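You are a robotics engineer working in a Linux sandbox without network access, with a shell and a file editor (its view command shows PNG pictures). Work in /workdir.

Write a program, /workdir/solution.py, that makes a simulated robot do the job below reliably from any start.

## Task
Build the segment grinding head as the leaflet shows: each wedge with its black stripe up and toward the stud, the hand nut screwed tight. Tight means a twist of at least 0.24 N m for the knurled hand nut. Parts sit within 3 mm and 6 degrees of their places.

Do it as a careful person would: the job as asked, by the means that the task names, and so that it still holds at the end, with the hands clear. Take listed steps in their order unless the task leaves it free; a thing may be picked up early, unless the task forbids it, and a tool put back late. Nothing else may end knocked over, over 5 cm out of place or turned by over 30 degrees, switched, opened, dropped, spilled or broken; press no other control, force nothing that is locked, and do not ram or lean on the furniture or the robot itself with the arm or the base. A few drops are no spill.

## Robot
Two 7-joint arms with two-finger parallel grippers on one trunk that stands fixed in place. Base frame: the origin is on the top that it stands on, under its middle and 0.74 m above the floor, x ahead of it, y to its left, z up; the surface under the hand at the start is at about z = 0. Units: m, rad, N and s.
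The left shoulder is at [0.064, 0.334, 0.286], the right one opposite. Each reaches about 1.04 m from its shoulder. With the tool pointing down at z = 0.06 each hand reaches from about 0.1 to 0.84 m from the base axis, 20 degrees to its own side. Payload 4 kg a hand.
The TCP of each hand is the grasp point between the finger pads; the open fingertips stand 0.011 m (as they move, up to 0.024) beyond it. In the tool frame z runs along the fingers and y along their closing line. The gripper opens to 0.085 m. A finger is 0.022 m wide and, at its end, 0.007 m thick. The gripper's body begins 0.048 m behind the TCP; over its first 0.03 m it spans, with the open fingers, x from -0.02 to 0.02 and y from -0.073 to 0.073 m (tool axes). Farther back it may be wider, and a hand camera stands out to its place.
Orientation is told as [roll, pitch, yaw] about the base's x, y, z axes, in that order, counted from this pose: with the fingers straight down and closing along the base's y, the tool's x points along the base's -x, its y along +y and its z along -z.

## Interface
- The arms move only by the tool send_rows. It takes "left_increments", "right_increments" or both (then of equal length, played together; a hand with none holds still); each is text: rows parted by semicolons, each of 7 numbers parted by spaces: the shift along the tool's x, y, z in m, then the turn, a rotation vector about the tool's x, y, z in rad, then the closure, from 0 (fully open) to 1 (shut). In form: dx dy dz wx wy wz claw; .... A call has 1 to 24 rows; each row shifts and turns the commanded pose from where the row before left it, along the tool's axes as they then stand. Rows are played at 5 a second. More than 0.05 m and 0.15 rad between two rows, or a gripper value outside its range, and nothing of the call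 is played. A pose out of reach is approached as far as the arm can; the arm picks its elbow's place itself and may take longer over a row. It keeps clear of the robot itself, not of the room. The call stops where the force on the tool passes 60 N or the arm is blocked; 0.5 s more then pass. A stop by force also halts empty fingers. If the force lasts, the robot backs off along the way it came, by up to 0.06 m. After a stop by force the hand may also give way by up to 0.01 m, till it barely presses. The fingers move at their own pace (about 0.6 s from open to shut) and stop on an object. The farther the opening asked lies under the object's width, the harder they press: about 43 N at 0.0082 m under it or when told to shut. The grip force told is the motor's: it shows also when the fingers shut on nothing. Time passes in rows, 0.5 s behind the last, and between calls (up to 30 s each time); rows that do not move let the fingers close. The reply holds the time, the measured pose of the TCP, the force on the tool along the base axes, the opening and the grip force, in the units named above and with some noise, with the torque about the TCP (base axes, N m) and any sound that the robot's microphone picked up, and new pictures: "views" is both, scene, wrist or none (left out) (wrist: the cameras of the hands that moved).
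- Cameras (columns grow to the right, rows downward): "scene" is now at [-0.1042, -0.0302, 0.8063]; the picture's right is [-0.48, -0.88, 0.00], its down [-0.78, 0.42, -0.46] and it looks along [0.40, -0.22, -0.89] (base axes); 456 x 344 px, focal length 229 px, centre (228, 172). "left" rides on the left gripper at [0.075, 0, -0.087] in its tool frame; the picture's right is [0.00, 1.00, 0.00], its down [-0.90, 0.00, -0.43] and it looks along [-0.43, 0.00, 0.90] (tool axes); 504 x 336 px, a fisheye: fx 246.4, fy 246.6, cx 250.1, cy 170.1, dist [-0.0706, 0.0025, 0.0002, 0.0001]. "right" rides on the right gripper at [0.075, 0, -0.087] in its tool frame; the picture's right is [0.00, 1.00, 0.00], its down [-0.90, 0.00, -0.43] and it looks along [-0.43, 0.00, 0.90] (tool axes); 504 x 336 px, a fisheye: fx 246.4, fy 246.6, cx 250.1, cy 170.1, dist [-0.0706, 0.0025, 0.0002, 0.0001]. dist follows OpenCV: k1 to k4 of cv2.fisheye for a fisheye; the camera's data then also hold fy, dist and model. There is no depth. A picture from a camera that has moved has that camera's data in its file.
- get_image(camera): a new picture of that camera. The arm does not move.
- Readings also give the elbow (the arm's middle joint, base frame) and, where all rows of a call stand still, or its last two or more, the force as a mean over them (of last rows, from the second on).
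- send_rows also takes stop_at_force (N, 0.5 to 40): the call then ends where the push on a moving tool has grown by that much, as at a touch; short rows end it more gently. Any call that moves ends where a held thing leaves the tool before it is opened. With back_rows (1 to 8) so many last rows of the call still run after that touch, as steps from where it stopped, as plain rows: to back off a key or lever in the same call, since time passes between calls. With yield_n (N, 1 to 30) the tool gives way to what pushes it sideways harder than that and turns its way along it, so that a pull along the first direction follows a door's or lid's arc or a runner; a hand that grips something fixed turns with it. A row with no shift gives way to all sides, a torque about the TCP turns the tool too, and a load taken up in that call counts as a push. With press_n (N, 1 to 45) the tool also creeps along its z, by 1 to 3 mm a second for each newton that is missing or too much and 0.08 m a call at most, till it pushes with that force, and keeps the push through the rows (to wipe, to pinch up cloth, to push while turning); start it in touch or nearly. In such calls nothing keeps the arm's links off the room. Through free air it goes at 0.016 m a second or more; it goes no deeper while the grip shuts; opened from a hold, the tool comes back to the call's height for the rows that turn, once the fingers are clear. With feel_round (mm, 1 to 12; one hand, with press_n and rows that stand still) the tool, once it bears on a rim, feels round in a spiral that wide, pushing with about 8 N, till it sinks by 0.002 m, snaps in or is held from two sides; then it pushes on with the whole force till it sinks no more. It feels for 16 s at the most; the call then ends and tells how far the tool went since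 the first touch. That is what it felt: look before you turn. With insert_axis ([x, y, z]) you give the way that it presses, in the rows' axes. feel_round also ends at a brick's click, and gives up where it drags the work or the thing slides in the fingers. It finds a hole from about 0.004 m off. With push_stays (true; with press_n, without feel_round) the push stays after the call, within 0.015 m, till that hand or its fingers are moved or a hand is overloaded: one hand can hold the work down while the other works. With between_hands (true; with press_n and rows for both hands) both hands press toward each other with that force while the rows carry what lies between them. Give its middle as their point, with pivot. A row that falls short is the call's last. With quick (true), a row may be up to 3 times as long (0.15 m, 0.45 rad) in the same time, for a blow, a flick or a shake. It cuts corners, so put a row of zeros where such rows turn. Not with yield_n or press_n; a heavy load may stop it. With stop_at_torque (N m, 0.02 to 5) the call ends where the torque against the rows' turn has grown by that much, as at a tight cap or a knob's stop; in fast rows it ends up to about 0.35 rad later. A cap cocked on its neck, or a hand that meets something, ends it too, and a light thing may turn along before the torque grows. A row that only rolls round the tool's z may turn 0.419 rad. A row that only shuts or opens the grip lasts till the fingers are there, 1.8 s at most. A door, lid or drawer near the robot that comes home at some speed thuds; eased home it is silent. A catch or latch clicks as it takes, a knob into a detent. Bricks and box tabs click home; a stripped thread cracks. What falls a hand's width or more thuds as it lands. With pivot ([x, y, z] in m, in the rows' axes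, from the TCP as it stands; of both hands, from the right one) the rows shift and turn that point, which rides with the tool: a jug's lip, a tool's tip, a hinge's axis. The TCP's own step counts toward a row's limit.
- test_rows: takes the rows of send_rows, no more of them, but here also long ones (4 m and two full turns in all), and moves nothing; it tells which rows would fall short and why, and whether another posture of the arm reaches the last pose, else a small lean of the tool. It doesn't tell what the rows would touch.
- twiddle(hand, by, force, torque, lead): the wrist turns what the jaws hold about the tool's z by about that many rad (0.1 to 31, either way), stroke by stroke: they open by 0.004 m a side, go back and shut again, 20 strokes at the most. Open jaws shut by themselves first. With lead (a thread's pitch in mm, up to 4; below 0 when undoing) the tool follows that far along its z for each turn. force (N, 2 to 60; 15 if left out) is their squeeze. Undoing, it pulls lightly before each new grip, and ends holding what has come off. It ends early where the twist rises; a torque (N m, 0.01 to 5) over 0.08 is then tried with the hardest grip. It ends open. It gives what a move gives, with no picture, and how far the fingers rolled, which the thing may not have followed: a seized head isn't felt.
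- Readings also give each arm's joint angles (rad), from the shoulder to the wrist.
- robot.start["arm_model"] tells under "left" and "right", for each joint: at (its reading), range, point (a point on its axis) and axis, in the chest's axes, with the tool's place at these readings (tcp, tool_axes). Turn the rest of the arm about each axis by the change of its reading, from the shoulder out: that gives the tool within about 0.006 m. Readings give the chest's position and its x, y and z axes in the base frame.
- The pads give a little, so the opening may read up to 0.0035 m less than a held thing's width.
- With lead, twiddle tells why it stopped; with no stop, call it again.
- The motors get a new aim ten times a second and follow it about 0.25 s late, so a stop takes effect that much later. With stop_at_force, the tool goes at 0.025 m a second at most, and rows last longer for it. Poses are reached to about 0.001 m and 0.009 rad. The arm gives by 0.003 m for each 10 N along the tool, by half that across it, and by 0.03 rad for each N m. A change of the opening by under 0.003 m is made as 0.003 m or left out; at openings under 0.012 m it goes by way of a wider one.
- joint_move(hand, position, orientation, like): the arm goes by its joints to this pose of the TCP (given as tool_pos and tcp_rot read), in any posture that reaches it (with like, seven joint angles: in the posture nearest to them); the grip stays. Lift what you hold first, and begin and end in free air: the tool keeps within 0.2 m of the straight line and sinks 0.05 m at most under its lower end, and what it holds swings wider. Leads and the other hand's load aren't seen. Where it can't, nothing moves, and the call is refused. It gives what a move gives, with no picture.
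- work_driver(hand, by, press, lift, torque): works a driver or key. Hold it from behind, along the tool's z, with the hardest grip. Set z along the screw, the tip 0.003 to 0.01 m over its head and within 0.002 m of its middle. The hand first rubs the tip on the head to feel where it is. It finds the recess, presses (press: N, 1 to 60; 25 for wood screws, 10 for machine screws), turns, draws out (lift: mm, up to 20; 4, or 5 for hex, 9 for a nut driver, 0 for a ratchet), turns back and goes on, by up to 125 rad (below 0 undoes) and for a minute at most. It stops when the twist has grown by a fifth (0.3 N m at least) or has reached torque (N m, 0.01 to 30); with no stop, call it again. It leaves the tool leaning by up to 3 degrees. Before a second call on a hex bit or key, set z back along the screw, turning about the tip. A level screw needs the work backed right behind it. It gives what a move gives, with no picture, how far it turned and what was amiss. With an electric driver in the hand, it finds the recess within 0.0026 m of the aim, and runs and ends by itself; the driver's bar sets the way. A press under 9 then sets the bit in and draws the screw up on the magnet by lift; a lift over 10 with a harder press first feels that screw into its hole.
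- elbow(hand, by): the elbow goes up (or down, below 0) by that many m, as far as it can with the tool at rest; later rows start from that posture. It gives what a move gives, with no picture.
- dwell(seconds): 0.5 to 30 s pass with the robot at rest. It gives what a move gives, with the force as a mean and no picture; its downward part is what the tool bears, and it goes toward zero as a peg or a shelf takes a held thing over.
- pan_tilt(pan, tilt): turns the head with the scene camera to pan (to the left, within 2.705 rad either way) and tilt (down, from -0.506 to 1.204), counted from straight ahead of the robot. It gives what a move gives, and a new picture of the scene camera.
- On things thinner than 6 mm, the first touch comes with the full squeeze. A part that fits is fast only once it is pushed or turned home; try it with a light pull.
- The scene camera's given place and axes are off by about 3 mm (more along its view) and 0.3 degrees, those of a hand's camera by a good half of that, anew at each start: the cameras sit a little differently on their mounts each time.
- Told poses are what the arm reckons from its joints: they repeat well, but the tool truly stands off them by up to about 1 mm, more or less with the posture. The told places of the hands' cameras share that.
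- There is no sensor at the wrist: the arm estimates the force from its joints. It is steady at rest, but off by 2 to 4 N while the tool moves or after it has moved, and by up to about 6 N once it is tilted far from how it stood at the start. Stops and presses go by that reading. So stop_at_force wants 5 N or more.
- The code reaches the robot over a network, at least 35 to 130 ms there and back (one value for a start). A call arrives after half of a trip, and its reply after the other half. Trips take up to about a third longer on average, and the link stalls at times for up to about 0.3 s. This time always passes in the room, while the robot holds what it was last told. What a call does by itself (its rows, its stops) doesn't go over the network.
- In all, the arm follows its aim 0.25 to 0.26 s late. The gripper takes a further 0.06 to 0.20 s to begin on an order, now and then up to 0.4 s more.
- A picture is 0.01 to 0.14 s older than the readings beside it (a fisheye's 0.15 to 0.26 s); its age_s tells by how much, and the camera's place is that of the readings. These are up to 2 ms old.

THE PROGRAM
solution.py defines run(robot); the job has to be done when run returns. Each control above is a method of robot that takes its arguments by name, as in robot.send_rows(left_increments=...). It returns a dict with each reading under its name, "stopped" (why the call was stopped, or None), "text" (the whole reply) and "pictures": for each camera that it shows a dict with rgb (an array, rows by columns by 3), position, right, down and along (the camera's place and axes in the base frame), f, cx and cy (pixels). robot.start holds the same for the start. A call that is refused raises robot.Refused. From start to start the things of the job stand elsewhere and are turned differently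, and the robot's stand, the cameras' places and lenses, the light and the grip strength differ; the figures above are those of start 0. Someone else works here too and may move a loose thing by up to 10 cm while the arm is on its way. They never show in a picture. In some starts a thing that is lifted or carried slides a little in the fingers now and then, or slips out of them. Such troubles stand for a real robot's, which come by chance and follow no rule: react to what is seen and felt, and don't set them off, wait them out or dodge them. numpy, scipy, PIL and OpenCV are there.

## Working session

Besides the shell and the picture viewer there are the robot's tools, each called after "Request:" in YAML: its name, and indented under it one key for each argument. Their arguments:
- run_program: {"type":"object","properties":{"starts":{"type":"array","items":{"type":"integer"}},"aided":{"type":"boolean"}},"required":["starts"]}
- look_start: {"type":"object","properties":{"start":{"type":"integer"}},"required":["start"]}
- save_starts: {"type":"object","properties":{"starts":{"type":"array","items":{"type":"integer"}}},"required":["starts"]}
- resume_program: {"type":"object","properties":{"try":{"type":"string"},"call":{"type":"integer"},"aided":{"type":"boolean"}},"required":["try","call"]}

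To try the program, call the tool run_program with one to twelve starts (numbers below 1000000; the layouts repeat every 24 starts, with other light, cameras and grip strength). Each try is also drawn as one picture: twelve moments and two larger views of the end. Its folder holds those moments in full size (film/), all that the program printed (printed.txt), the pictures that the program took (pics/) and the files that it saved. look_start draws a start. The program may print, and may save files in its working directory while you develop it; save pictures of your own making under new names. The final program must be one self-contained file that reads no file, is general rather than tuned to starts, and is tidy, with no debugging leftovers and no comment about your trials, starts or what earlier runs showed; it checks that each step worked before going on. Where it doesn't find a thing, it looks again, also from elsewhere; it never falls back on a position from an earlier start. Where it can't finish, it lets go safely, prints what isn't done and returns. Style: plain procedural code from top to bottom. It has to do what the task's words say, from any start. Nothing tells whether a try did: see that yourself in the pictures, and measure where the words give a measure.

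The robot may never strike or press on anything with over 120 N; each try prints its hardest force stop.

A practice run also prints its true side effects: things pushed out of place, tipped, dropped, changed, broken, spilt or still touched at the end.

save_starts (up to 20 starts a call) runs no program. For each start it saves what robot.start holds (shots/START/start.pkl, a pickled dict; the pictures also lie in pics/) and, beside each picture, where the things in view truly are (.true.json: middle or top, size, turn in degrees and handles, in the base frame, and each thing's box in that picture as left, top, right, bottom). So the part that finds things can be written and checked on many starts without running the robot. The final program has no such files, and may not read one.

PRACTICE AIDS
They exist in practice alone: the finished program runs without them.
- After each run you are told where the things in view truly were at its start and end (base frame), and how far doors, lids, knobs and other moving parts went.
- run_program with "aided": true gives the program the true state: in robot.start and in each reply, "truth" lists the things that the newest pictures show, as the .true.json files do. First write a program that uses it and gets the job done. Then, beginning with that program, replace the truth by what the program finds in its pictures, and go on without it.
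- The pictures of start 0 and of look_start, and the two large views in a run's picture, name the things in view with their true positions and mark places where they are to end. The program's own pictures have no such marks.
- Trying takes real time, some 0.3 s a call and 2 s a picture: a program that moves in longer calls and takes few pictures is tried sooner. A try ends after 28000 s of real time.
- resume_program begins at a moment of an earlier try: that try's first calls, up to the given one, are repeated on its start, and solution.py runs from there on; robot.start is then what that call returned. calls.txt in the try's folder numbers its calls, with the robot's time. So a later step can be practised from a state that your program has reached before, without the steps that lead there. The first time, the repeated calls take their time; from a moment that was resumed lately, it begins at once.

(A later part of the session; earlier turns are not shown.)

```bash
cd /workdir; cat src/c_see.py src/d_shape.py
```

```text
# ---------------------------------------------------------------- pictures

HALF_PIXEL = 0.6


def grey_of(rgb):
    """The colour that grey things have in a picture."""
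    pixels = rgb[::3, ::3].reshape(-1, 3).astype(float)
    pixels = pixels[(pixels.sum(1) > 180) & (pixels.max(1) < 245)]
    shares = pixels / pixels.mean(1, keepdims=True)
    grey = np.median(shares, 0)
    for _ in range(3):
        off = np.abs(shares - grey).sum(1)
        grey = np.median(shares[off <= np.quantile(off, 0.5)], 0)
    return grey


def pixel_rays(raw):
    rows, columns = np.indices(raw["rgb"].shape[:2])
    x, y = (columns + HALF_PIXEL - raw["cx"]) / raw["f"], (rows + HALF_PIXEL - raw["cy"]) / raw.get("fy", raw["f"])
    radius = np.hypot(x, y) + 1e-9
    angle = np.arctan(radius)
    if raw.get("model") == "fisheye":
        for _ in range(12):
            angle = radius / np.polyval([*raw["dist"][::-1], 1], angle ** 2)
    return np.stack([x / radius * np.sin(angle), y / radius * np.sin(angle), np.cos(angle)], -1)


def sort_colours(rgb):
    """Masks of the pixels that could show each material."""
    log = np.log(rgb + 4)
    red, yellow, light = log[..., 0] - log[..., 1], log[..., 1] - log[..., 2], log.mean(-1)
    usual = cv2.medianBlur(np.clip(rgb, 0, 255).astype(np.uint8), 61)
    brighter, lit = light - np.log(usual + 4.0).mean(-1), rgb.max(-1) > 22
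    plain = (np.abs(red) < 0.11) & (np.abs(yellow) < 0.22)
    detail = cv2.morphologyEx(light, cv2.MORPH_CLOSE, np.ones((11, 11))) - cv2.morphologyEx(light, cv2.MORPH_OPEN, np.ones((11, 11)))
    cream = plain & (yellow > 0.9 * red) & (yellow + 0.15 * np.maximum(brighter, -0.1) > 0.06)
    return {"pink": lit & (red > 0.15) & (np.abs(yellow) < 0.5 * red),
            "wood": lit & (red > 0.11) & (yellow > 0.7 * red) & (yellow < 2.1 * red),
            "brass": lit & (yellow > 0.22) & (yellow > 2.0 * red) & (red > -0.12),
            "blue": lit & (red < -0.18) & (yellow < -0.1),
            "cream": ndimage.binary_fill_holes(ndimage.binary_opening(cream, np.ones((3, 3)))),
            "black": (np.abs(red) < 0.2) & (np.abs(yellow) < 0.22) & (brighter < -0.25),
            "steel": plain & (detail > 0.22)}


def develop(camera, raw):
    """A picture with its colours balanced and sorted, and with where the robot stood."""
    if camera not in CAMERAS:
        CAMERAS[camera] = {"greys": [], "mount": np.eye(4), "rays": pixel_rays(raw)}
    lens = CAMERAS[camera]
    if len(lens["greys"]) < 5:
        lens["greys"].append(grey_of(raw["rgb"]))
    rgb = (raw["rgb"] / np.median(lens["greys"], 0)).astype(np.float32)
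    soft = cv2.GaussianBlur(rgb, (0, 0), 0.7)
    axes = np.stack([raw["right"], raw["down"], raw["along"]], 1)
    view = {"camera": camera, "told": pose(raw["position"], Rotation.from_matrix(axes).as_matrix()), "rgb": soft,
            "colours": sort_colours(soft),
            "focal": np.array([raw["f"], raw.get("fy", raw["f"])]), "centre": np.array([raw["cx"], raw["cy"]]) - HALF_PIXEL,
            "dist": raw["dist"] if raw.get("model") == "fisheye" else None,
            "arms": [s for hand in HANDS for s in arm_solids(hand)[:2 if hand == camera else 4]],
            "clear": np.ones(soft.shape[:2], bool)}
    if camera in HANDS:
        view["tool"] = tool(camera)
        view["clear"] = (lens["rays"][..., 2] > 0.56) & ~finger_mask(view, width(camera))
    return view


def camera_pose(view):
    return view["told"] @ CAMERAS[view["camera"]]["mount"]


def project(view, points, camera=None):
    camera = camera_pose(view) if camera is None else camera
    local = (points - camera[:3, 3]) @ camera[:3, :3]
    radius = np.hypot(local[..., 0], local[..., 1]) + 1e-12
    angle = np.arctan2(radius, local[..., 2])
    if view["dist"] is None:
        out = np.tan(np.minimum(angle, 1.5))
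    else:
        out = angle * np.polyval([*view["dist"][::-1], 1], np.minimum(angle, 1.5) ** 2)
    return view["centre"] + view["focal"] * local[..., :2] * (out / radius)[..., None]


def sample(image, pixels, smooth=cv2.INTER_LINEAR):
    """An image's values at any array of pixel positions; zero outside it."""
    flat = pixels.reshape(-1, 2).astype(np.float32)
    padded = np.resize(flat, (-(-len(flat) // 1000), 1000, 2))
    values = cv2.remap(image.astype(np.float32, copy=False), padded, None, smooth)
    return values.reshape((-1,) + image.shape[2:])[:len(flat)].reshape(pixels.shape[:-1] + image.shape[2:])


def paint(mask, pixels, value=1):
    hull = cv2.convexHull(np.clip(pixels * 16, -1e5, 1e5).round().astype(np.int32))
    cv2.fillConvexPoly(mask, hull, value, cv2.LINE_8, 4)


def finger_mask(view, opening):
    """The pixels that a hand's own gripper covers."""
    mask = np.zeros(view["rgb"].shape[:2], np.uint8)
    side, tip = opening / 2, tip_length(opening)
    finger = [grid([-0.012, 0.012], [side - 0.0005, side + 0.009], [tip + 0.001, tip - 0.02, tip - 0.04]),
              np.vstack([grid([-0.015, 0.015], [side, side + 0.014], [tip - 0.005]) * [0.5, 1, 1],
                         grid([-0.015, 0.015], [side - 0.001, side + 0.016], [tip - 0.038])]),
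              np.vstack([grid([-0.021, 0.021], [side - 0.001, side + 0.018], [tip - 0.04]),
                         grid([-0.021, 0.021], [side + 0.036], [tip - 0.047]),
                         grid([-0.021, 0.021], [0.005, 0.04, 0.075], [-0.085])]),
              grid([-0.021, 0.021], [0, 0.015, 0.03], [-0.046, -0.09])]
    for corners in finger:
        for mirror in ([1, 1, 1], [1, -1, 1]):
            paint(mask, project(view, carry(view["tool"], corners * mirror)))
    return cv2.dilate(mask, np.ones((5, 5), np.uint8)) > 0


def free_range(origin, rays, solids):
    """How far each ray runs before it meets one of the solids."""
    ranges = np.full(rays.shape[:-1], 9.0)
    for solid in solids:
        centre, size = solid[0][:3, 3] - origin, norm(solid[1] + [solid[2], solid[2], 0])
        toward_it = rays @ centre > (np.sqrt(centre @ centre - size ** 2) if norm(centre) > size else -9)
        if toward_it.any():
            ranges[toward_it] = np.minimum(ranges[toward_it], ray_range(solid, origin, rays[toward_it]))
    return ranges


def unhidden(view, points, solids, slack=0.003):
    """Which points lie in the picture with none of the solids in front of them."""
    origin = camera_pose(view)[:3, 3]
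    ranges = norm(points - origin)
    seen = sample(view["clear"], project(view, points)) > 0.99
    return seen & (free_range(origin, (points - origin) / ranges[..., None], solids) > ranges - slack)


def snap(camera):
    """A new picture, taken with the arm at rest."""
    if camera in HANDS:
        rest(camera)
    return develop(camera, LINK["robot"].get_image(camera=camera)["pictures"][camera])


def view_poses(target, ranges):
    """Tool poses that show a point in the free part of the hand's picture, and their lines of sight."""
    leans = np.vstack([[0, 0, 0]] + [lean * turn(2, np.arange(8) * np.pi / 4)[:, 0] for lean in (0.22, 0.45, 0.75)])
    R = (spin(leans)[:, None] @ turn(2, np.arange(18) * np.pi / 9) @ DOWN).reshape(-1, 3, 3)
    sight = R @ [-np.sin(0.22), 0, np.cos(0.22)]
    poses = np.concatenate([pose(target - far * sight - R @ LENS, R) for far in ranges])
    return poses, np.tile(sight, (len(ranges), 1))


def look_at(hand, target, ranges, sight=-UP, side=None, gap=0.03, leave_out=(), limit=np.inf):
    """Takes a picture of a point, along about that line of sight. None if the hand can't."""
    take_turn(hand)
    poses, sights = view_poses(target, ranges)
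    costs = 3 * np.arccos(np.clip(sights @ sight, -1, 1)) + np.repeat(0.3 * np.arange(len(ranges)), len(poses) // len(ranges))
    if side is not None:
        costs += 1.5 * np.arccos(np.clip(poses[:, :3, 0] @ side, -1, 1))
    way = target - sights[:, None] * np.linspace(0.035, min(ranges), 14)[:, None]
    costs += 2.0 * (clearance(way, 0.0, obstacles(hand, leave_out)) < 0.008)
    return snap(hand) if go_to_best(hand, poses, costs, gap, limit) else None


def hands_for(point):
    """The working hands, the one that gets to a point more easily first."""
    def awkward(hand):
        return abs(norm(point[:2] - ARMS[hand]["shoulder"][:2]) - 0.36) - 0.1 * (hand == LINK.get("busy"))
    return sorted(WORLD["hands"], key=awkward)


# ---------------------------------------------------------------- the shapes of things

def ring(radius, z, count=24, centre=(0, 0)):
    """The corners of a level polygon whose sides touch a circle."""
    return [*centre, z] + radius / np.cos(np.pi / count) * turn(2, np.arange(count) * 2 * np.pi / count)[:, :, 0]


def drum(radius, low, high, count=24, chamfer=0.0008):
    return np.vstack([ring(radius - chamfer, low, count), ring(radius, low + chamfer, count),
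                      ring(radius, high - chamfer, count), ring(radius - chamfer, high, count)])


def block(size, chamfer=0.0):
    corners = grid(*[[-1, 1]] * 3)
    return np.vstack([corners * (np.array(size) / 2 - chamfer * (1 - axis)) for axis in np.eye(3)])


def edge_points(a, b, normal, beside, spacing):
    """Rows of point, tangent and the normals of the two faces that meet along the edge from a to b."""
    count = int(norm(b - a) / spacing) + 1
    points = a + (b - a) * (np.arange(count)[:, None] + 0.8) / (count + 0.6)
    return np.c_[points, np.tile(np.r_[(b - a) / norm(b - a), normal, beside], (count, 1))]


def shape(pieces, marks=(), spacing=0.004):
    """The edges of convex pieces, and of closed outlines (corners, face's normal) that lie on them."""
    edges = []
    for corners in pieces:
        hull = ConvexHull(corners)
        for i, j in np.ndindex(hull.neighbors.shape):
            k = hull.neighbors[i, j]
            if k > i and hull.equations[i, :3] @ hull.equations[k, :3] < 0.9999:
                a, b = corners[np.delete(hull.simplices[i], j)]
                if norm(b - a) > 0.0012:
                    edges.append(edge_points(a, b, hull.equations[i, :3], hull.equations[k, :3], spacing))
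    for corners, normal in marks:
        edges += [edge_points(a, b, normal, normal, spacing) for a, b in zip(corners, np.roll(corners, -1, 0))]
    return np.vstack(edges)


def head_edges():
    """The rims of the head, its pockets and its holes."""
    half = np.array([[SLOT_INNER, WEDGE_SLOT], [SLOT_MIDDLE, WEDGE_SLOT], [SLOT_MIDDLE, SEGMENT_SLOT], [SLOT_OUTER, SEGMENT_SLOT]])
    pocket = np.c_[np.vstack([half * [1, -1], half[::-1]]), np.full(8, HEAD_TOP)]
    rims = [pocket @ R.T for R in POCKETS] + [ring(HEAD_RADIUS, HEAD_TOP, 96)]
    rims += [ring(HOLE_RADIUS, HEAD_TOP, 10, (0, y)) for y in (-HOLE_PITCH, HOLE_PITCH)]
    return shape([], [(rim, UP) for rim in rims], 0.005)


def describe(colour, pieces, solids, downs, marks=(), twins=(), spacing=0.004):
    """A kind of thing. It can rest with any of downs pointing down; turned by a twin, it looks nearly the same."""
    edges, corners = shape(pieces, marks, spacing), np.vstack(pieces)
    outline = np.vstack([corners, shape(pieces, [], spacing)[:, :3]])
    skin = [0]
    while len(skin) < 28:
        skin.append(norm(outline[:, None] - outline[skin]).min(1).argmax())
    return {"colour": colour, "edges": edges, "corners": corners, "skin": outline[skin], "solids": solids,
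            "size": np.ptp(corners, axis=0), "twins": [np.eye(3), *twins],
            "rests": np.array([spin(lean_of(-np.array(down, float))).T for down in downs])}


def describe_kinds():
    here, X, Y = np.eye(4), np.array([1, 0, 0]), np.array([0, 1, 0])
    flips = [turn(axis, np.pi) for axis in range(3)]
    foot = 0.04 * np.tan(WEDGE_SLOPE) - WEDGE_HALF
    wedge = np.vstack([grid([-WEDGE_HALF, WEDGE_HALF], [-0.015, 0.015], [0.02]), grid([foot, WEDGE_HALF], [-0.015, 0.015], [-0.02])])
    stripe = grid([-0.0072, -0.0028], [-0.013, 0.013], [0.02])[[0, 1, 3, 2]]
    holes = [ring(0.006, PLATE - 0.013, 10, (x, 0)) for x in (-HOLE_PITCH, HOLE_PITCH)] + [ring(0.0065, 0.013, 12)]
    kinds = {
        "pin": describe("steel", [drum(0.005, -0.0225, 0.0225, 16)], [cylinder(here, 0.005, 0.045)], [-UP, X]),
        "sleeve": describe("cream", [drum(0.014, -0.0065, 0.0065)], [cylinder(here, 0.014, 0.013)], [-UP, X],
                           [(ring(0.0065, z * 0.0065, 12), z * UP) for z in (1, -1)]),
        "wedge": describe("brass", [wedge], [box(here, [2 * WEDGE_HALF, 0.03, 0.04])],
                          [-UP, UP, X, Y, -Y, [-np.cos(WEDGE_SLOPE), 0, -np.sin(WEDGE_SLOPE)]], [(stripe, UP)], flips, 0.003),
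        "disc": describe("blue", [drum(0.0575, -0.013, PLATE - 0.013, 48), drum(BOSS, PLATE - 0.014, 0.013)],
                         [cylinder(pose([0, 0, PLATE / 2 - 0.013]), 0.0575, PLATE), cylinder(here, BOSS, 0.026)],
                         [-UP, UP], [(hole, UP) for hole in holes], turn(2, np.arange(1, 12) * np.pi / 12)),
        "segment": describe("pink", [block([0.018, 0.05, 0.085], 0.0014)], [box(here, [0.018, 0.05, 0.085])], [-UP, X, Y]),
        "nut": describe("black", [drum(0.018, -0.0045, 0.01), drum(0.011, -0.01, -0.004)],
                        [cylinder(pose([0, 0, 0.0028]), 0.018, 0.0145), cylinder(here, 0.011, 0.02)], [-UP, UP, X],
                        [(ring(0.006, -0.01, 12), -UP)], flips[:1])}
    for kind, size in (("wedge rack", [0.244, 0.112, 0.018]), ("segment rack", [0.242, 0.081, 0.018])):
        kinds[kind] = describe("wood", [block(size)], [box(here, size)], [-UP], spacing=0.008)
    return kinds


POCKETS = turn(2, np.pi / 2 + np.arange(6) * np.pi / 3)
HEAD_EDGES = head_edges()
KINDS = describe_kinds()
ROUND = ("pin", "sleeve", "disc", "nut")


def solids_of(kind, T):
    return [(T @ place, half, radius) for place, half, radius in KINDS[kind]["solids"]]


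# ---------------------------------------------------------------- fitting shapes to pictures

def edge_offsets(view, pixels, normals, reach, least=3.0):
    """Along each normal: how far off the nearest strong change of colour lies, and whether there is one."""
    steps = np.arange(-reach - 0.75, reach + 0.8, 0.25)
    profile = sample(view["rgb"], pixels[:, None] + steps[:, None] * normals[:, None], cv2.INTER_CUBIC)
    slope = norm(profile[:, 4:] - profile[:, :-4]) / np.sqrt(3)
    steps = steps[2:-2]
    before, peak, after = slope[:, :-2], slope[:, 1:-1], slope[:, 2:]
    merit = np.where((peak >= before) & (peak > after) & (peak > least), np.sqrt(peak), 0)
    merit *= np.exp(-0.5 * (steps[1:-1] / reach) ** 2)
    i, k = np.arange(len(pixels)), merit.argmax(1)
    bend = np.minimum(before[i, k] - 2 * peak[i, k] + after[i, k], -1e-6)
    return steps[k + 1] + np.clip(0.125 * (before[i, k] - after[i, k]) / bend, -0.25, 0.25), merit[i, k] > 0


def picture_normals(view, points, tangents, camera):
    pixels = project(view, points, camera)
    along = project(view, points + 1e-4 * tangents, camera) - pixels
    along /= norm(along)[:, None] + 1e-12
    return pixels, np.c_[along[:, 1], -along[:, 0]]


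def shown_edges(view, edges, T, solids):
    """The edges of a shape at T that a picture should show."""
    sight = carry(inverse(T), camera_pose(view)[None, :3, 3]) - edges[:, :3]
    sight /= norm(sight)[:, None]
    a, b = (edges[:, 6:9] * sight).sum(1), (edges[:, 9:] * sight).sum(1)
    bend = (edges[:, 6:9] * edges[:, 9:]).sum(1)
    outline, inner = edges[a * b < 0], edges[(np.minimum(a, b) > 0.12) & ((bend < 0.85) | (bend > 0.9999))]
    if len(outline) and len(inner):
        apart = cKDTree(project(view, carry(T, outline[:, :3]))).query(project(view, carry(T, inner[:, :3])))[0]
        inner = inner[apart > 2.2]
    edges = np.vstack([outline, inner])
    return edges[unhidden(view, carry(T, edges[:, :3]), solids)] if len(edges) else edges


def nudged(T, x):
    """A pose shifted and turned along its own axes."""
    return T @ pose(x[:3], spin(x[3:6]))


def refine(views, shown, placing, count, prior, reaches):
    """Finds the count numbers x for which placing(x, view), a shape's and a camera's pose, best explains the edges.

    prior(x) tells in standard deviations how far x is from what is known otherwise.
    Also gives, for each view, how well each edge point is met (0 to 1).
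    """
    def misses(x):
        seen = [project(view, carry(T, points), camera) for view, points, _, _ in matches for T, camera in [placing(x, view)]]
        return np.concatenate([((p - target) * normals).sum(1) for p, (_, _, target, normals) in zip(seen, matches)] + [prior(x)])

    x = np.zeros(count)
    for reach in reaches:
        matches, found = [], []
        for view, edges in zip(views, shown):
            T, camera = placing(x, view)
            pixels, normals = picture_normals(view, carry(T, edges[:, :3]), edges[:, 3:6] @ T[:3, :3].T, camera)
            offsets, there = edge_offsets(view, pixels, normals, reach)
            matches.append((view, edges[:, :3], pixels + offsets[:, None] * normals, normals))
            found.append(there)
        found = np.concatenate(found)
        miss = misses(x)
        slopes = np.stack([misses(x + step) - miss for step in 1e-5 * np.eye(count)], 1) / 1e-5
        step, weights = np.zeros(count), np.ones(len(miss))
        for _ in range(4):
            weights[:len(found)] = found / (1 + ((miss + slopes @ step)[:len(found)] / (0.25 * reach)) ** 2)
            step = -np.linalg.solve((slopes.T * weights) @ slopes + np.eye(count), (slopes.T * weights) @ miss)
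        x = x + step
    met = found * np.exp(-((miss + slopes @ step)[:len(found)] / 0.8) ** 2)
    return x, np.split(met, np.cumsum([len(edges) for edges in shown])[:-1])


def fit_shape(views, edges, T, prior, reaches, solids=()):
    """The pose near T at which a shape meets the pictures' edges, and how well it does (0 to 1)."""
    shown = [(view, shown_edges(view, edges, T, [*view["arms"], *solids])) for view in views]
    shown = [pair for pair in shown if len(pair[1]) > 5]
    if not shown:
        return T, 0.0
    x, met = refine(*zip(*shown), lambda x, view: (nudged(T, x), camera_pose(view)), 6, lambda x: prior(nudged(T, x)), reaches)
    return nudged(T, x), np.concatenate(met).mean()


def near(T, spread, axes=np.eye(3)):
    """A prior: the pose lies within about these spreads of T, along and about the axes."""
    def prior(found):
        R = found[:3, :3] @ T[:3, :3].T
        turned = np.array([R[2, 1] - R[1, 2], R[0, 2] - R[2, 0], R[1, 0] - R[0, 1]]) / 2
        return np.r_[(found[:3, 3] - T[:3, 3]) @ axes, turned @ axes] / spread
    return prior


# ---------------------------------------------------------------- finding the head

def top_map(view, image, frame, half, cell, height):
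    """An image as it lies on a level plane; rows run along the frame's x, columns along its y."""
    x, y = (np.arange(-round(h / cell), round(h / cell) + 1) * cell for h in half)
    points = carry(frame, grid(x, y, [height]))
    return sample(image, project(view, points).reshape(len(x), len(y), 2))


def guess_benches(views):
    """Bench frames that would put the two wooden racks where the pictures show wood."""
    middle, cell, half = pose([0.3, 0, 0]), 0.01, (0.7, 1.2)
    wood = np.max([top_map(v, v["colours"]["wood"] & v["clear"], middle, half, cell, 0.015) for v in views], 0)
    wood = cv2.GaussianBlur(wood, (0, 0), 2)
    guesses = []
    for yaw in np.radians(np.arange(-80, 81, 4)):
        local = grid(*[np.arange(-35, 36) * cell] * 2, [0]) @ turn(2, yaw)
        racks = (np.abs(local[:, 0]) < 0.125) & (np.abs(np.abs(local[:, 1]) - 0.205) < 0.045)
        score = cv2.filter2D(wood, -1, (racks / racks.sum()).reshape(71, 71), borderType=cv2.BORDER_CONSTANT)
        for i, j in np.argwhere((score == ndimage.maximum_filter(score, 21)) & (score > 0.08)):
            guesses.append((score[i, j], middle @ pose([i * cell - half[0], j * cell - half[1], 0], turn(2, yaw))))
    kept = []
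    for _, bench in sorted(guesses, key=lambda guess: -guess[0]):
        if all(difference(bench, known)[0] > 0.12 for known in kept):
            kept.append(bench)
    return kept


def match_head(view, bench):
    """The frame near bench at which the head's rims best meet the picture's edges, and how well (0 to 1)."""
    cell, half = 0.001, 0.2
    grey = top_map(view, np.log(view["rgb"].mean(-1) + 20), bench, (half, half), cell, HEAD_TOP)
    slope = cv2.Sobel(grey, cv2.CV_32F, 0, 1) + 1j * cv2.Sobel(grey, cv2.CV_32F, 1, 0)
    field = slope ** 2 / (np.abs(slope) ** 2 + 0.1 ** 2)
    points, tangents = HEAD_EDGES[:, :3], HEAD_EDGES[:, 3:6]
    best = (-1, bench)
    for yaw in np.radians(np.arange(-29, 30, 2)):
        R = turn(2, yaw)
        cells, along = np.round(points @ R.T / cell).astype(int) + 100, tangents @ R.T
        stamp = np.zeros((201, 201), complex)
        stamp[cells[:, 0], cells[:, 1]] = -(along[:, 0] + 1j * along[:, 1]) ** 2 / len(points)
        score = sum(cv2.matchTemplate(part(field).astype(np.float32), part(stamp).astype(np.float32), cv2.TM_CCORR)
                    for part in (np.real, np.imag))
        i, j = np.unravel_index(score.argmax(), score.shape)
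        if score[i, j] > best[0]:
            best = (score[i, j], bench @ pose([(i + 100) * cell - half, (j + 100) * cell - half, 0], R))
    return best[1], best[0]


def calibrate(hand):
    """Pictures the head from all round, to learn its place and how the hand's camera sits on its mount."""
    views = []
    for k in range(4):
        middle = WORLD["bench"][:3, 3] + HEAD_TOP * UP
        side = turn(2, polar(hand, pose(middle))[0] + (k - 1.5) * np.pi / 2)[:, 0]
        view = look_at(hand, middle, [0.31, 0.36] if k % 2 == 0 else [0.21, 0.25, 0.3], side=side, limit=4)
        if view is None:
            continue
        if not views:
            bench, score = match_head(view, WORLD["bench"])
            if score < 0.3:
                continue
            WORLD["bench"] = bench
        views.append(view)
    if len(views) < 2:
        return False
    bench = WORLD["bench"]
    spread = np.array([0.02, 0.02, 1e-5, 1e-5, 1e-5, 0.1, 6e-4, 6e-4, 8e-4, 5e-4, 5e-4, 5e-4])
    shown = [shown_edges(view, HEAD_EDGES, bench, []) for view in views]
    x, met = refine(views, shown, lambda x, view: (nudged(bench, x), nudged(view["told"], x[6:])), 12,
                    lambda x: x / spread, [5, 4, 3, 3, 2, 2, 1.5])
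    if np.concatenate(met).mean() < 0.35:
        return False
    WORLD["bench"], CAMERAS[hand]["mount"] = nudged(bench, x), nudged(np.eye(4), x[6:])
    WORLD["views"] += views
    return True


def find_head(views):
    """Finds the head, turning the scene camera if need be, and calibrates the hands that can reach it."""
    for pan in (None, -0.7, 0.0, 0.7):
        if pan is not None:
            LINK["now"] = LINK["robot"].pan_tilt(pan=pan, tilt=1.0)
            views = [snap("scene")] + views
        matches = [match_head(views[0], bench) for bench in guess_benches(views)[:3]]
        for bench, score in sorted(matches, key=lambda match: -match[1]):
            if score > 0.25:
                WORLD["bench"] = bench
                hands = [hand for hand in HANDS if norm(bench[:2, 3] - ARMS[hand]["shoulder"][:2]) < 0.65]
                WORLD["hands"] = [hand for hand in hands if calibrate(hand)]
                if WORLD["hands"]:
                    return True
    return False
```

```bash
cd /workdir; cat src/e_find.py
```

```text
# ---------------------------------------------------------------- finding the parts

def range_image(view, solids):
    camera = camera_pose(view)
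    rays = CAMERAS[view["camera"]]["rays"][1::3, 1::3] @ camera[:3, :3].T
    ranges = cv2.resize(free_range(camera[:3, 3], rays, solids), view["clear"].shape[::-1], interpolation=cv2.INTER_NEAREST)
    return cv2.erode(ranges, np.ones((3, 3)))


def clues_for(kind, views, leave_out=()):
    """Per view and pixel: how surely it shows a new thing of this kind, whether it tells anything, and the free range."""
    colour, clues = KINDS[kind]["colour"], []
    alike = [part for part in WORLD["parts"] if part["pose"] is not None and KINDS[part["kind"]]["colour"] == colour]
    solids = head_solids() + part_solids([*leave_out, *alike])
    for view in views:
        ranges = range_image(view, solids + [box(pose([0, 0, -0.51]), [4, 4, 1])])
        if "backdrop" not in view:
            view["backdrop"] = range_image(view, backdrop_solids() + trunk_solids() + view["arms"])
        tells = (view["clear"] & (ranges < view["backdrop"])).astype(np.uint8)
        for part in alike:
            if not any(part is p for p in leave_out):
                paint(tells, project(view, carry(part["pose"], KINDS[part["kind"]]["corners"] * 1.04)), 0)
        shows = cv2.GaussianBlur(view["colours"][colour].astype(np.float32), (0, 0), 0.8)
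        clues.append((view, np.dstack([shows * tells, tells, ranges]).astype(np.float32)))
    return clues


def votes(clues, points):
    """In how many views each point shows the colour, and in how many it could."""
    counts = np.zeros(points.shape[:-1] + (2,))
    for view, clue in clues:
        values = sample(clue, project(view, points))
        counts += values[..., :2] * (norm(points - camera_pose(view)[:3, 3]) < values[..., 2] + 0.002)[..., None]
    return counts[..., 0], counts[..., 1]


def filling(kind, clues, poses):
    """How well things at these poses stay within the coloured pixels (0 to 1)."""
    skin = KINDS[kind]["skin"]
    hits, chances = votes(clues, carry(poses, skin * (1 - 0.003 / KINDS[kind]["size"])))
    return ((hits + 0.25) / (chances + 0.4)).mean(-1)


def lowest(kind, poses):
    return carry(poses, KINDS[kind]["corners"])[..., 2].min(-1)


def guess_poses(kind, clues, seed):
    """Poses of a thing round a seed point that fill the colour well: one for each way to rest, and some leaning ones."""
    random, rests, reach = np.random.default_rng(0), KINDS[kind]["rests"], KINDS[kind]["size"].max() / 2
    leans = np.arange(len(rests) + 2 * (KINDS[kind]["colour"] != "wood")) >= len(rests)
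    count = (len(leans), 360)
    R = np.concatenate([np.repeat(rests[:, None], count[1], 1), spin(random.normal(0, 2, (leans.sum(), count[1], 3)))])
    poses = pose(seed + random.uniform(-0.8, 0.8, count + (3,)) * reach, turn(2, random.uniform(0, 2 * np.pi, count)) @ R)
    poses[:, ::2, 2, 3] -= lowest(kind, poses[:, ::2])
    for scale in (0.3, 0.2, 0.14, 0.09, 0.06, 0.035, 0.02, 0):
        poses[..., 2, 3] -= np.minimum(lowest(kind, poses), 0)
        scores = filling(kind, clues, poses)
        best = np.take_along_axis(poses, np.argsort(-scores)[:, :8, None, None], 1)
        noise = random.normal(0, scale, (len(leans), 128, 6)) * (np.arange(128) >= 8)[:, None]
        noise[~leans, :, 3:5] = 0
        poses = np.tile(best, (1, 16, 1, 1))
        poses = pose(poses[..., :3, 3] + noise[..., :3] * reach * [0.7, 0.7, 0.35], spin(1.5 * noise[..., 3:]) @ poses[..., :3, :3])
    scores, kept = scores.max(1), []
    for i in np.argsort(-scores - 0.02 * ~leans):
        skin = carry(poses[i, 0], KINDS[kind]["skin"])
        unlike = all(np.min([distance(solid, skin) for solid in solids_of(kind, T)], 0).max() > 0.003 for T in kept)
        if unlike and scores[i] > max(scores.max() - 0.08, 0.5):
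            kept.append(poses[i, 0])
    return kept


def rested(kind, T):
    """The pose T, set level and down on the table where it nearly is so, and the spreads that then remain."""
    downs = KINDS[kind]["rests"][:, 2] @ T[:3, :3].T
    if kind in ROUND:
        flat = T[:3, 2] * UP @ UP * T[:3, 2] - UP
        downs = np.array([T[:3, 2] * np.sign(T[2, 2]), -flat / (norm(flat) + 1e-9)])
    up = downs[np.abs(downs[:, 2]).argmax() if kind == "segment" else downs[:, 2].argmax()]
    if abs(up[2]) < np.cos(0.12):
        return T, np.array([0.004, 0.004, 0.004, 0.2, 0.2, 0.2])
    T = pose(T[:3, 3], spin(-lean_of(up * np.sign(up[2]))) @ T[:3, :3])
    if lowest(kind, T) > 0.004:
        return T, np.array([0.004, 0.004, 0.004, 0.004, 0.004, 0.2])
    return shifted(T, -lowest(kind, T) * UP), np.array([0.004, 0.004, 1e-4, 0.001, 0.001, 0.2])


def stripe_contrast(views, T, solids):
    """How much darker than the rest of a wedge's top its stripe's place looks (-1 to 1); 0 if it isn't seen."""
    points = carry(T, grid([-0.0048, 0.0035], [-0.009, -0.003, 0.003, 0.009], [0.02]))
    contrasts = [0.0]
    for view in views:
        sight = camera_pose(view)[:3, 3] - points[0]
        if sight @ T[:3, 2] > 0.3 * norm(sight):
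            stripe, plain = np.log(sample(view["rgb"][..., 0], project(view, points)) + 4).reshape(2, 4)
            contrasts += list((plain - stripe)[unhidden(view, points, solids + view["arms"]).reshape(2, 4).all(0)])
    return np.clip(2 * np.mean(contrasts), -1, 1)


def own_solids(kind, T):
    """What of a stepped part can hide its own edges."""
    return [(place, half - [0, 0, 0.001], radius - 0.001) for place, half, radius in solids_of(kind, T) if kind in ("disc", "nut")]


def fit_thing(kind, views, T, prior, reaches, solids):
    T, met = fit_shape(views, KINDS[kind]["edges"], T, prior, reaches, solids + own_solids(kind, T))
    return T, met * (0.8 + 0.2 * stripe_contrast(views, T, solids) if kind == "wedge" else 1)


def settle(kind, views, T, solids):
    """Fits a thing's edges, starting at T and at its twins. Gives the best pose and how well it fits."""
    starts = [rested(kind, T @ pose(R=twin)) for twin in KINDS[kind]["twins"]]
    fits = [fit_thing(kind, views, start, near(start, spread), [3, 2], solids) for start, spread in starts]
    start, spread = rested(kind, max(fits, key=lambda fit: fit[1])[0])
    T, met = fit_thing(kind, views, start, near(start, spread), [2, 1.5, 1.5], solids)
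    return T, met * (0.93 if spread[3] > 0.1 else 1)


def best_clues(clues, point, count):
    """The clues of the nearest views that show a point."""
    costs = [norm(camera_pose(view)[:3, 3] - point) + 1 - votes([(view, clue)], point + block([0.02] * 3))[1].mean() for view, clue in clues]
    return [clues[i] for i in np.argsort(costs)[:count] if costs[i] < 1.3]


def identify(kind, clues, seed):
    """The pose of the thing at a seed point, and how credible it is."""
    clues = best_clues(clues, seed, 6)
    views, solids = [view for view, _ in clues], trunk_solids() + bench_solids() + part_solids()
    massive = trunk_solids() + backdrop_solids() + part_solids() + [cylinder(WORLD["bench"], HEAD_RADIUS, 2 * POCKET_FLOOR)]
    best = (None, 0.0)
    for guess in guess_poses(kind, clues, seed) if len(clues) > 1 else []:
        T, met = settle(kind, views, guess, solids)
        score = met * filling(kind, clues, T)
        if score > best[1] and clearance(carry(T, KINDS[kind]["skin"] * 0.5), 0.0, massive) > -0.009:
            best = (T, score)
    return best


def spot(kind, views, low, high):
    """Gives poses to the missing things of a kind that the views show between two corners on the bench."""
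    cell = 0.005 if KINDS[kind]["size"].min() < 0.02 and KINDS[kind]["size"].max() < 0.05 else 0.008
    axes = [np.arange(a, b, cell) for a, b in zip(low, high)] + [np.arange(0.006, 0.095, 0.01)]
    points = carry(WORLD["bench"], grid(*axes)).reshape(*map(len, axes), 3)
    likely = np.ones(points.shape[:-1])
    blur = np.sort(KINDS[kind]["size"])[1] / 4 / cell
    for part in missing(kind):
        clues, open_cells = clues_for(kind, views), likely > 0.45
        hits, chances = votes(clues, points[open_cells])
        likely[open_cells], likely[~open_cells] = hits / (chances + 0.8), 0
        merit, found = ndimage.gaussian_filter(likely * (likely > 0.45), [blur, blur, 0.4]), []
        while len(found) < 8 and merit.max() > 0.15 and not any(score > 0.55 for _, score in found):
            seed = points[np.unravel_index(merit.argmax(), merit.shape)]
            merit[norm(points - seed) < 0.012 + KINDS[kind]["size"].max() / 3] = 0
            found.append(identify(kind, clues, seed))
        T, score = max(found + [(None, 0.0)], key=lambda fit: fit[1])
        if score < 0.3:
            return
        part.update(pose=T, sure=score > 0.4 and abs(lowest(kind, T)) < 1e-4 and rested(kind, T)[1][3] < 0.1, examined=False)


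def survey(rows=(-0.17, 0.11), columns=(-0.36, -0.18, 0.0, 0.2, 0.4)):
    """Pictures the bench from above."""
    points = carry(WORLD["bench"], [[x, y, 0.02] for k, y in enumerate(columns) for x in rows[::1 - 2 * (k % 2)]])
    views = []
    for point in points[::-1] if LINK["busy"] == "left" else points:
        for hand in hands_for(point):
            view = look_at(hand, point, [0.33, 0.38, 0.44], limit=4)
            if view is not None:
                views.append(view)
                break
    return views


def look_round(point, ranges, count=3, leave_out=()):
    """Pictures of a point from several sides."""
    views = []
    for hand in hands_for(point):
        for R in turn(2, polar(hand, pose(point))[0] + np.pi / 2 + 2 * np.pi * np.arange(count) / count):
            view = look_at(hand, point, ranges, R @ [np.sin(0.4), 0, -np.cos(0.4)], leave_out=leave_out, limit=4.5)
            if view is not None and all(difference(view["told"], known["told"])[0] > 0.03 for known in views):
                views.append(view)
        if len(views) > 1:
            break
    return views


# ---------------------------------------------------------------- keeping track of the parts

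COUNTS = {"wedge rack": 1, "segment rack": 1, "disc": 1, "segment": 6, "wedge": 6, "sleeve": 1, "nut": 1, "pin": 2}
RACK_HOLES = np.array([[-0.08, -0.0364, 0.0195], [-0.02, -0.0364, 0.0195]])


def parts_of(kind):
    return [part for part in WORLD["parts"] if part["kind"] == kind]


def missing(kind):
    return [part for part in parts_of(kind) if part["pose"] is None]


def loose(kind):
    return [part for part in parts_of(kind) if part["pose"] is not None and part["place"] is None]


def spot_all(views):
    for kind in list(COUNTS)[:-1]:
        spot(kind, views, [-0.34, 0.1 if kind == "segment rack" else -0.48], [0.3, -0.1 if kind == "wedge rack" else 0.48])


def take_stock():
    """Finds the racks and all parts. The pins are first looked for in their holes in the wedges' rack."""
    WORLD["parts"] = [{"kind": kind, "pose": None, "place": None, "last": None, "sure": True, "examined": False, "tried": []}
                      for kind, count in COUNTS.items() for _ in range(count)]
    views = WORLD["views"] + survey()
    spot_all(views)
    if any(missing(kind) for kind in list(COUNTS)[:-1]):
        spot_all(views + survey((-0.27, -0.05, 0.16), (-0.42, -0.27, -0.09, 0.1, 0.3)))
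    for rack in loose("wedge rack"):
        T = rack["pose"] @ pose(R=turn(2, np.pi * (rack["pose"][:3, 0] @ WORLD["bench"][:3, 0] < 0)))
        for part, hole in zip(parts_of("pin"), RACK_HOLES):
            part["pose"] = T @ pose(hole)
    WORLD["floor"] = 0


def search(kind, everywhere):
    """Looks for the missing parts of a kind round where they were last, and then, if asked, everywhere."""
    views = []
    for part in missing(kind):
        if part["pose"] is None and part["last"] is not None:
            point, part["last"] = part["last"], None
            views += look_round(point + 0.02 * UP, [0.26, 0.31, 0.38])
            middle = carry(inverse(WORLD["bench"]), point[None])[0, :2]
            spot(kind, views, middle - 0.2, middle + 0.2)
    for plan in ((), ((-0.32, -0.07, 0.18), (-0.55, -0.3, -0.09, 0.1, 0.3, 0.5))):
        if everywhere and missing(kind):
            views += survey(*plan)
            spot(kind, views, [-0.55, -0.75], [0.4, 0.7])


def examine(part):
    """Looks at a part closely from three sides and finds its pose anew."""
    kind, point = part["kind"], part["pose"][:3, 3]
    views = look_round(point, [0.17, 0.21, 0.26, 0.32], leave_out=[part])
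    forget(part, point)
    T, score = identify(kind, clues_for(kind, views), point)
    if score > 0.25:
        part.update(pose=T, sure=True, examined=True)


def colour_share(view, kind, poses, solids=()):
    """For poses of a part: the share of its skin that the picture can show, and of that the share in its colour."""
    points = carry(poses, KINDS[kind]["skin"] * (1 - 0.004 / KINDS[kind]["size"]))
    seen = unhidden(view, points, solids)
    shows = sample(view["colours"][KINDS[kind]["colour"]], project(view, points))
    return seen.mean(-1), ((shows * seen).sum(-1) + 0.5) / (seen.sum(-1) + 1)


def review(view):
    """Doubts the loose parts that a picture should show but doesn't."""
    for part in loose("wedge") + loose("segment") + loose("disc"):
        solids = trunk_solids() + bench_solids() + part_solids([part]) + view["arms"]
        seen, coloured = colour_share(view, part["kind"], part["pose"], solids)
        if seen > 0.8 and coloured < 0.2 and difference(part["pose"], view["told"])[0] < 0.3:
            forget(part, part["pose"][:3, 3])


def confirm(part, view):
    """Refits a loose part in a close picture. Tells whether it lies where it was thought to."""
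    kind, solids = part["kind"], trunk_solids() + bench_solids() + part_solids([part])
    start, spread = rested(kind, part["pose"])
    T, met = fit_thing(kind, [view], start, near(start, np.minimum(spread, [0.002, 0.002, 1e-4, 0.01, 0.01, 0.05])), [3, 2, 1.5], solids)
    if kind != "pin":
        met *= colour_share(view, kind, T, solids)[1]
    off, turned = difference(T, start)
    if met < (0.12 if part["examined"] else 0.25) or off > 0.004 or turned > 0.15:
        return False
    part["pose"] = T
    return True
```

```bash
cd /workdir; cat src/f_plan.py
```

```text
# ---------------------------------------------------------------- planning a grasp

def pinches_of(kind):
    """The ways to pinch a part: closing line, width, points that the pads may cover (midway between them), cost."""
    X, Y = np.eye(3)[:2]
    if kind in ROUND:
        wide, low, high = {"pin": (0.01, -0.022, 0.022), "sleeve": (0.028, -0.0065, 0.0065),
                           "disc": (2 * BOSS, PLATE - 0.013, 0.013), "nut": (0.036, -0.004, 0.01)}[kind]
        pinches = [(axis, wide, grid([0], [0], np.linspace(low, high, 45)), 0) for axis in turn(2, np.arange(12) * np.pi / 12)[:, 0]]
        if kind in ("sleeve", "nut"):
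            pinches.append((UP, KINDS[kind]["size"][2], np.vstack([ring(radius, 0) for radius in (0.007, 0.009, 0.011)]), 1))
        return pinches
    x, y, z = (np.linspace(-half, half, int(half / 0.0008)) for half in KINDS[kind]["size"] / 2)
    if kind == "segment":
        return [(X, 0.018, grid([0], y, z), 0.1), (Y, 0.05, grid(x, [0], z), 0)]
    side = grid(x, [0], z)
    side = side[side[:, 0] > (0.02 - side[:, 2]) * np.tan(WEDGE_SLOPE) - WEDGE_HALF]
    slant = turn(1, -WEDGE_SLOPE / 2)
    return [(Y, 0.03, side, 0), (UP, 0.04, grid(x[x > -0.003], y, [0]), 1),
            (slant[:, 0], 0.0135, grid([0.0012], y, z) @ slant.T, 3)]


def grasps_of(kind):
    """Tool poses in the part's frame, with the width between the pads and a cost that tells how weak the hold is."""
    grasps = []
    for axis, wide, patch, cost in pinches_of(kind):
        first = np.cross(axis, UP) if abs(axis[2]) < 0.9 else np.array([1.0, 0, 0])
        for along in spin(axis * np.arange(24)[:, None] * np.pi / 12) @ (first / norm(first)):
            across, depth = np.cross(axis, along), patch @ along
            for bite in (0.0035, 0.0065, 0.009, 0.011, 0.0145, 0.018, 0.025):
                reached = patch[depth < depth.min() + bite]
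                middle = reached.mean(0) @ across
                covered = reached[np.abs(reached @ across - middle) < 0.011]
                weak = cost + 0.005 / bite + 0.002 / (norm(covered.std(0)) + 1e-4) + 10 * abs(middle)
                if weak < cost + 2.2 and bite < np.ptp(depth) + 0.012:
                    p = (patch[0] @ axis) * axis + middle * across + (depth.min() + bite - tip_length(wide)) * along
                    grasps += [(pose(p, np.stack([s * across, s * axis, along], 1)), wide, weak) for s in (1, -1)]
    return [np.array(column) for column in zip(*grasps)]


def jaw_balls(wide):
    """The hand round a part of this width: a little open, and shut."""
    ajar = hand_balls(wide + SLACK) + [0, 0, tip_length(wide) - tip_length(wide + SLACK), 0]
    return ajar, hand_balls(wide)


def nearby(solids, point, reach):
    return [solid for solid in solids if distance(solid, point) < reach]


def appraise(hand, tools, widths, way, solids, own=(), least=0.0014):
    """The cost of coming to each tool pose from a way off (inf if it can't be done), and the posture to start in."""
    costs, postures = np.full(len(tools), np.inf), np.zeros((len(tools), 7))
    steps = shifted(tools[:, None], way[..., None, :] * np.array([1, 0.5, 0, 0.12, 0.27, 0.75])[:, None])
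    gaps = np.zeros(len(tools))
    for wide in np.unique(widths):
        some, (ajar, shut) = widths == wide, jaw_balls(wide)
        gaps[some] = np.minimum(hand_gap(tools[some], shut, solids), hand_gap(tools[some], ajar, [*solids, *own]))
        some &= gaps > least
        bulky = ajar + [0, 0, 0, 0.002] * (ajar[:, 3:] > 0.005)
        gaps[some] = np.minimum(gaps[some], hand_gap(steps[some], bulky, [*solids, *own]).min(-1))
    free = gaps > least
    if free.any():
        postures[free], strain = posture_for(hand, steps[free, :3], solids)
        tilt = np.arccos(np.clip(-tools[free, 2, 2], -1, 1))
        costs[free] = strain + 1.5 * tilt + 100 * np.clip(0.004 - gaps[free], 0, 1)
    return costs, postures


def approach_way(tools):
    """The way back from a grasp: upward, but square to the closing line."""
    way = UP - tools[..., :3, 1] * tools[..., 2:3, 1]
    return 0.07 * way / norm(way)[..., None]


def pick_options(hand, part, leave_out=()):
    """The grasps by which a hand can take a part: (grasp, width, cost, posture), the best first."""
    grasps, widths, costs = GRASPS[part["kind"]]
    tools = part["pose"] @ grasps
    some = np.flatnonzero((tools[:, 2, 2] < -0.3) & (np.abs(tools[:, 2, 1]) < 0.5))
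    solids = nearby(obstacles(hand, [part, *leave_out]), part["pose"][:3, 3], 0.6)
    strain, postures = appraise(hand, tools[some], widths[some], approach_way(tools[some]), solids, solids_of(part["kind"], part["pose"]))
    total = costs[some] + strain + 4 * np.abs(tools[some, 2, 1]) + 0.05 * effort(hand, tools[some], postures)
    order = np.argsort(total)[:np.isfinite(total).sum()]
    return grasps[some[order]], widths[some[order]], total[order], postures[order]


def lift_for(kind, seats):
    """The way up from a seat till the part is above everything on the bench."""
    return np.maximum(0.125 - lowest(kind, seats), 0.03)[..., None] * UP


def best_pairing(hand, part, grasps, widths, costs, seats, seat_costs):
    """Of all pairs of a grasp and a seat the cheapest that can be done: cost, grasp's index, seat, posture above it."""
    upright = -(seats[None, :, 2, :3] * grasps[:, None, :3, 2]).sum(-1)
    bounds = costs[:, None] + seat_costs + 1.5 * np.arccos(np.clip(upright, -1, 1))
    bounds[(upright < 0.3) | (np.abs((seats[None, :, 2, :3] * grasps[:, None, :3, 1]).sum(-1)) > 0.3)] = np.inf
    order = np.argsort(bounds, None)[:np.isfinite(bounds).sum()]
    solids, best = obstacles(hand, [part]), (np.inf, None, None, None)
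    least = -0.001 if ARMS[hand]["part"] is part else 0.0014
    for first in range(0, min(len(order), 18000), 300):
        i, j = np.unravel_index(order[first:first + 300], bounds.shape)
        if bounds[i[0], j[0]] > best[0] - 0.3:
            break
        tools = seats[j] @ grasps[i]
        strain, postures = appraise(hand, tools, widths[i], lift_for(part["kind"], seats[j]), solids, least=least)
        total = costs[i] + seat_costs[j] + strain + 0.05 * effort(hand, tools, postures)
        k = total.argmin()
        if total[k] < best[0]:
            best = (total[k], i[k], seats[j[k]], postures[k])
    return best


SLACK = 0.009
GRASPS = {kind: grasps_of(kind) for kind in ("pin", "sleeve", "wedge", "disc", "segment", "nut")}
```

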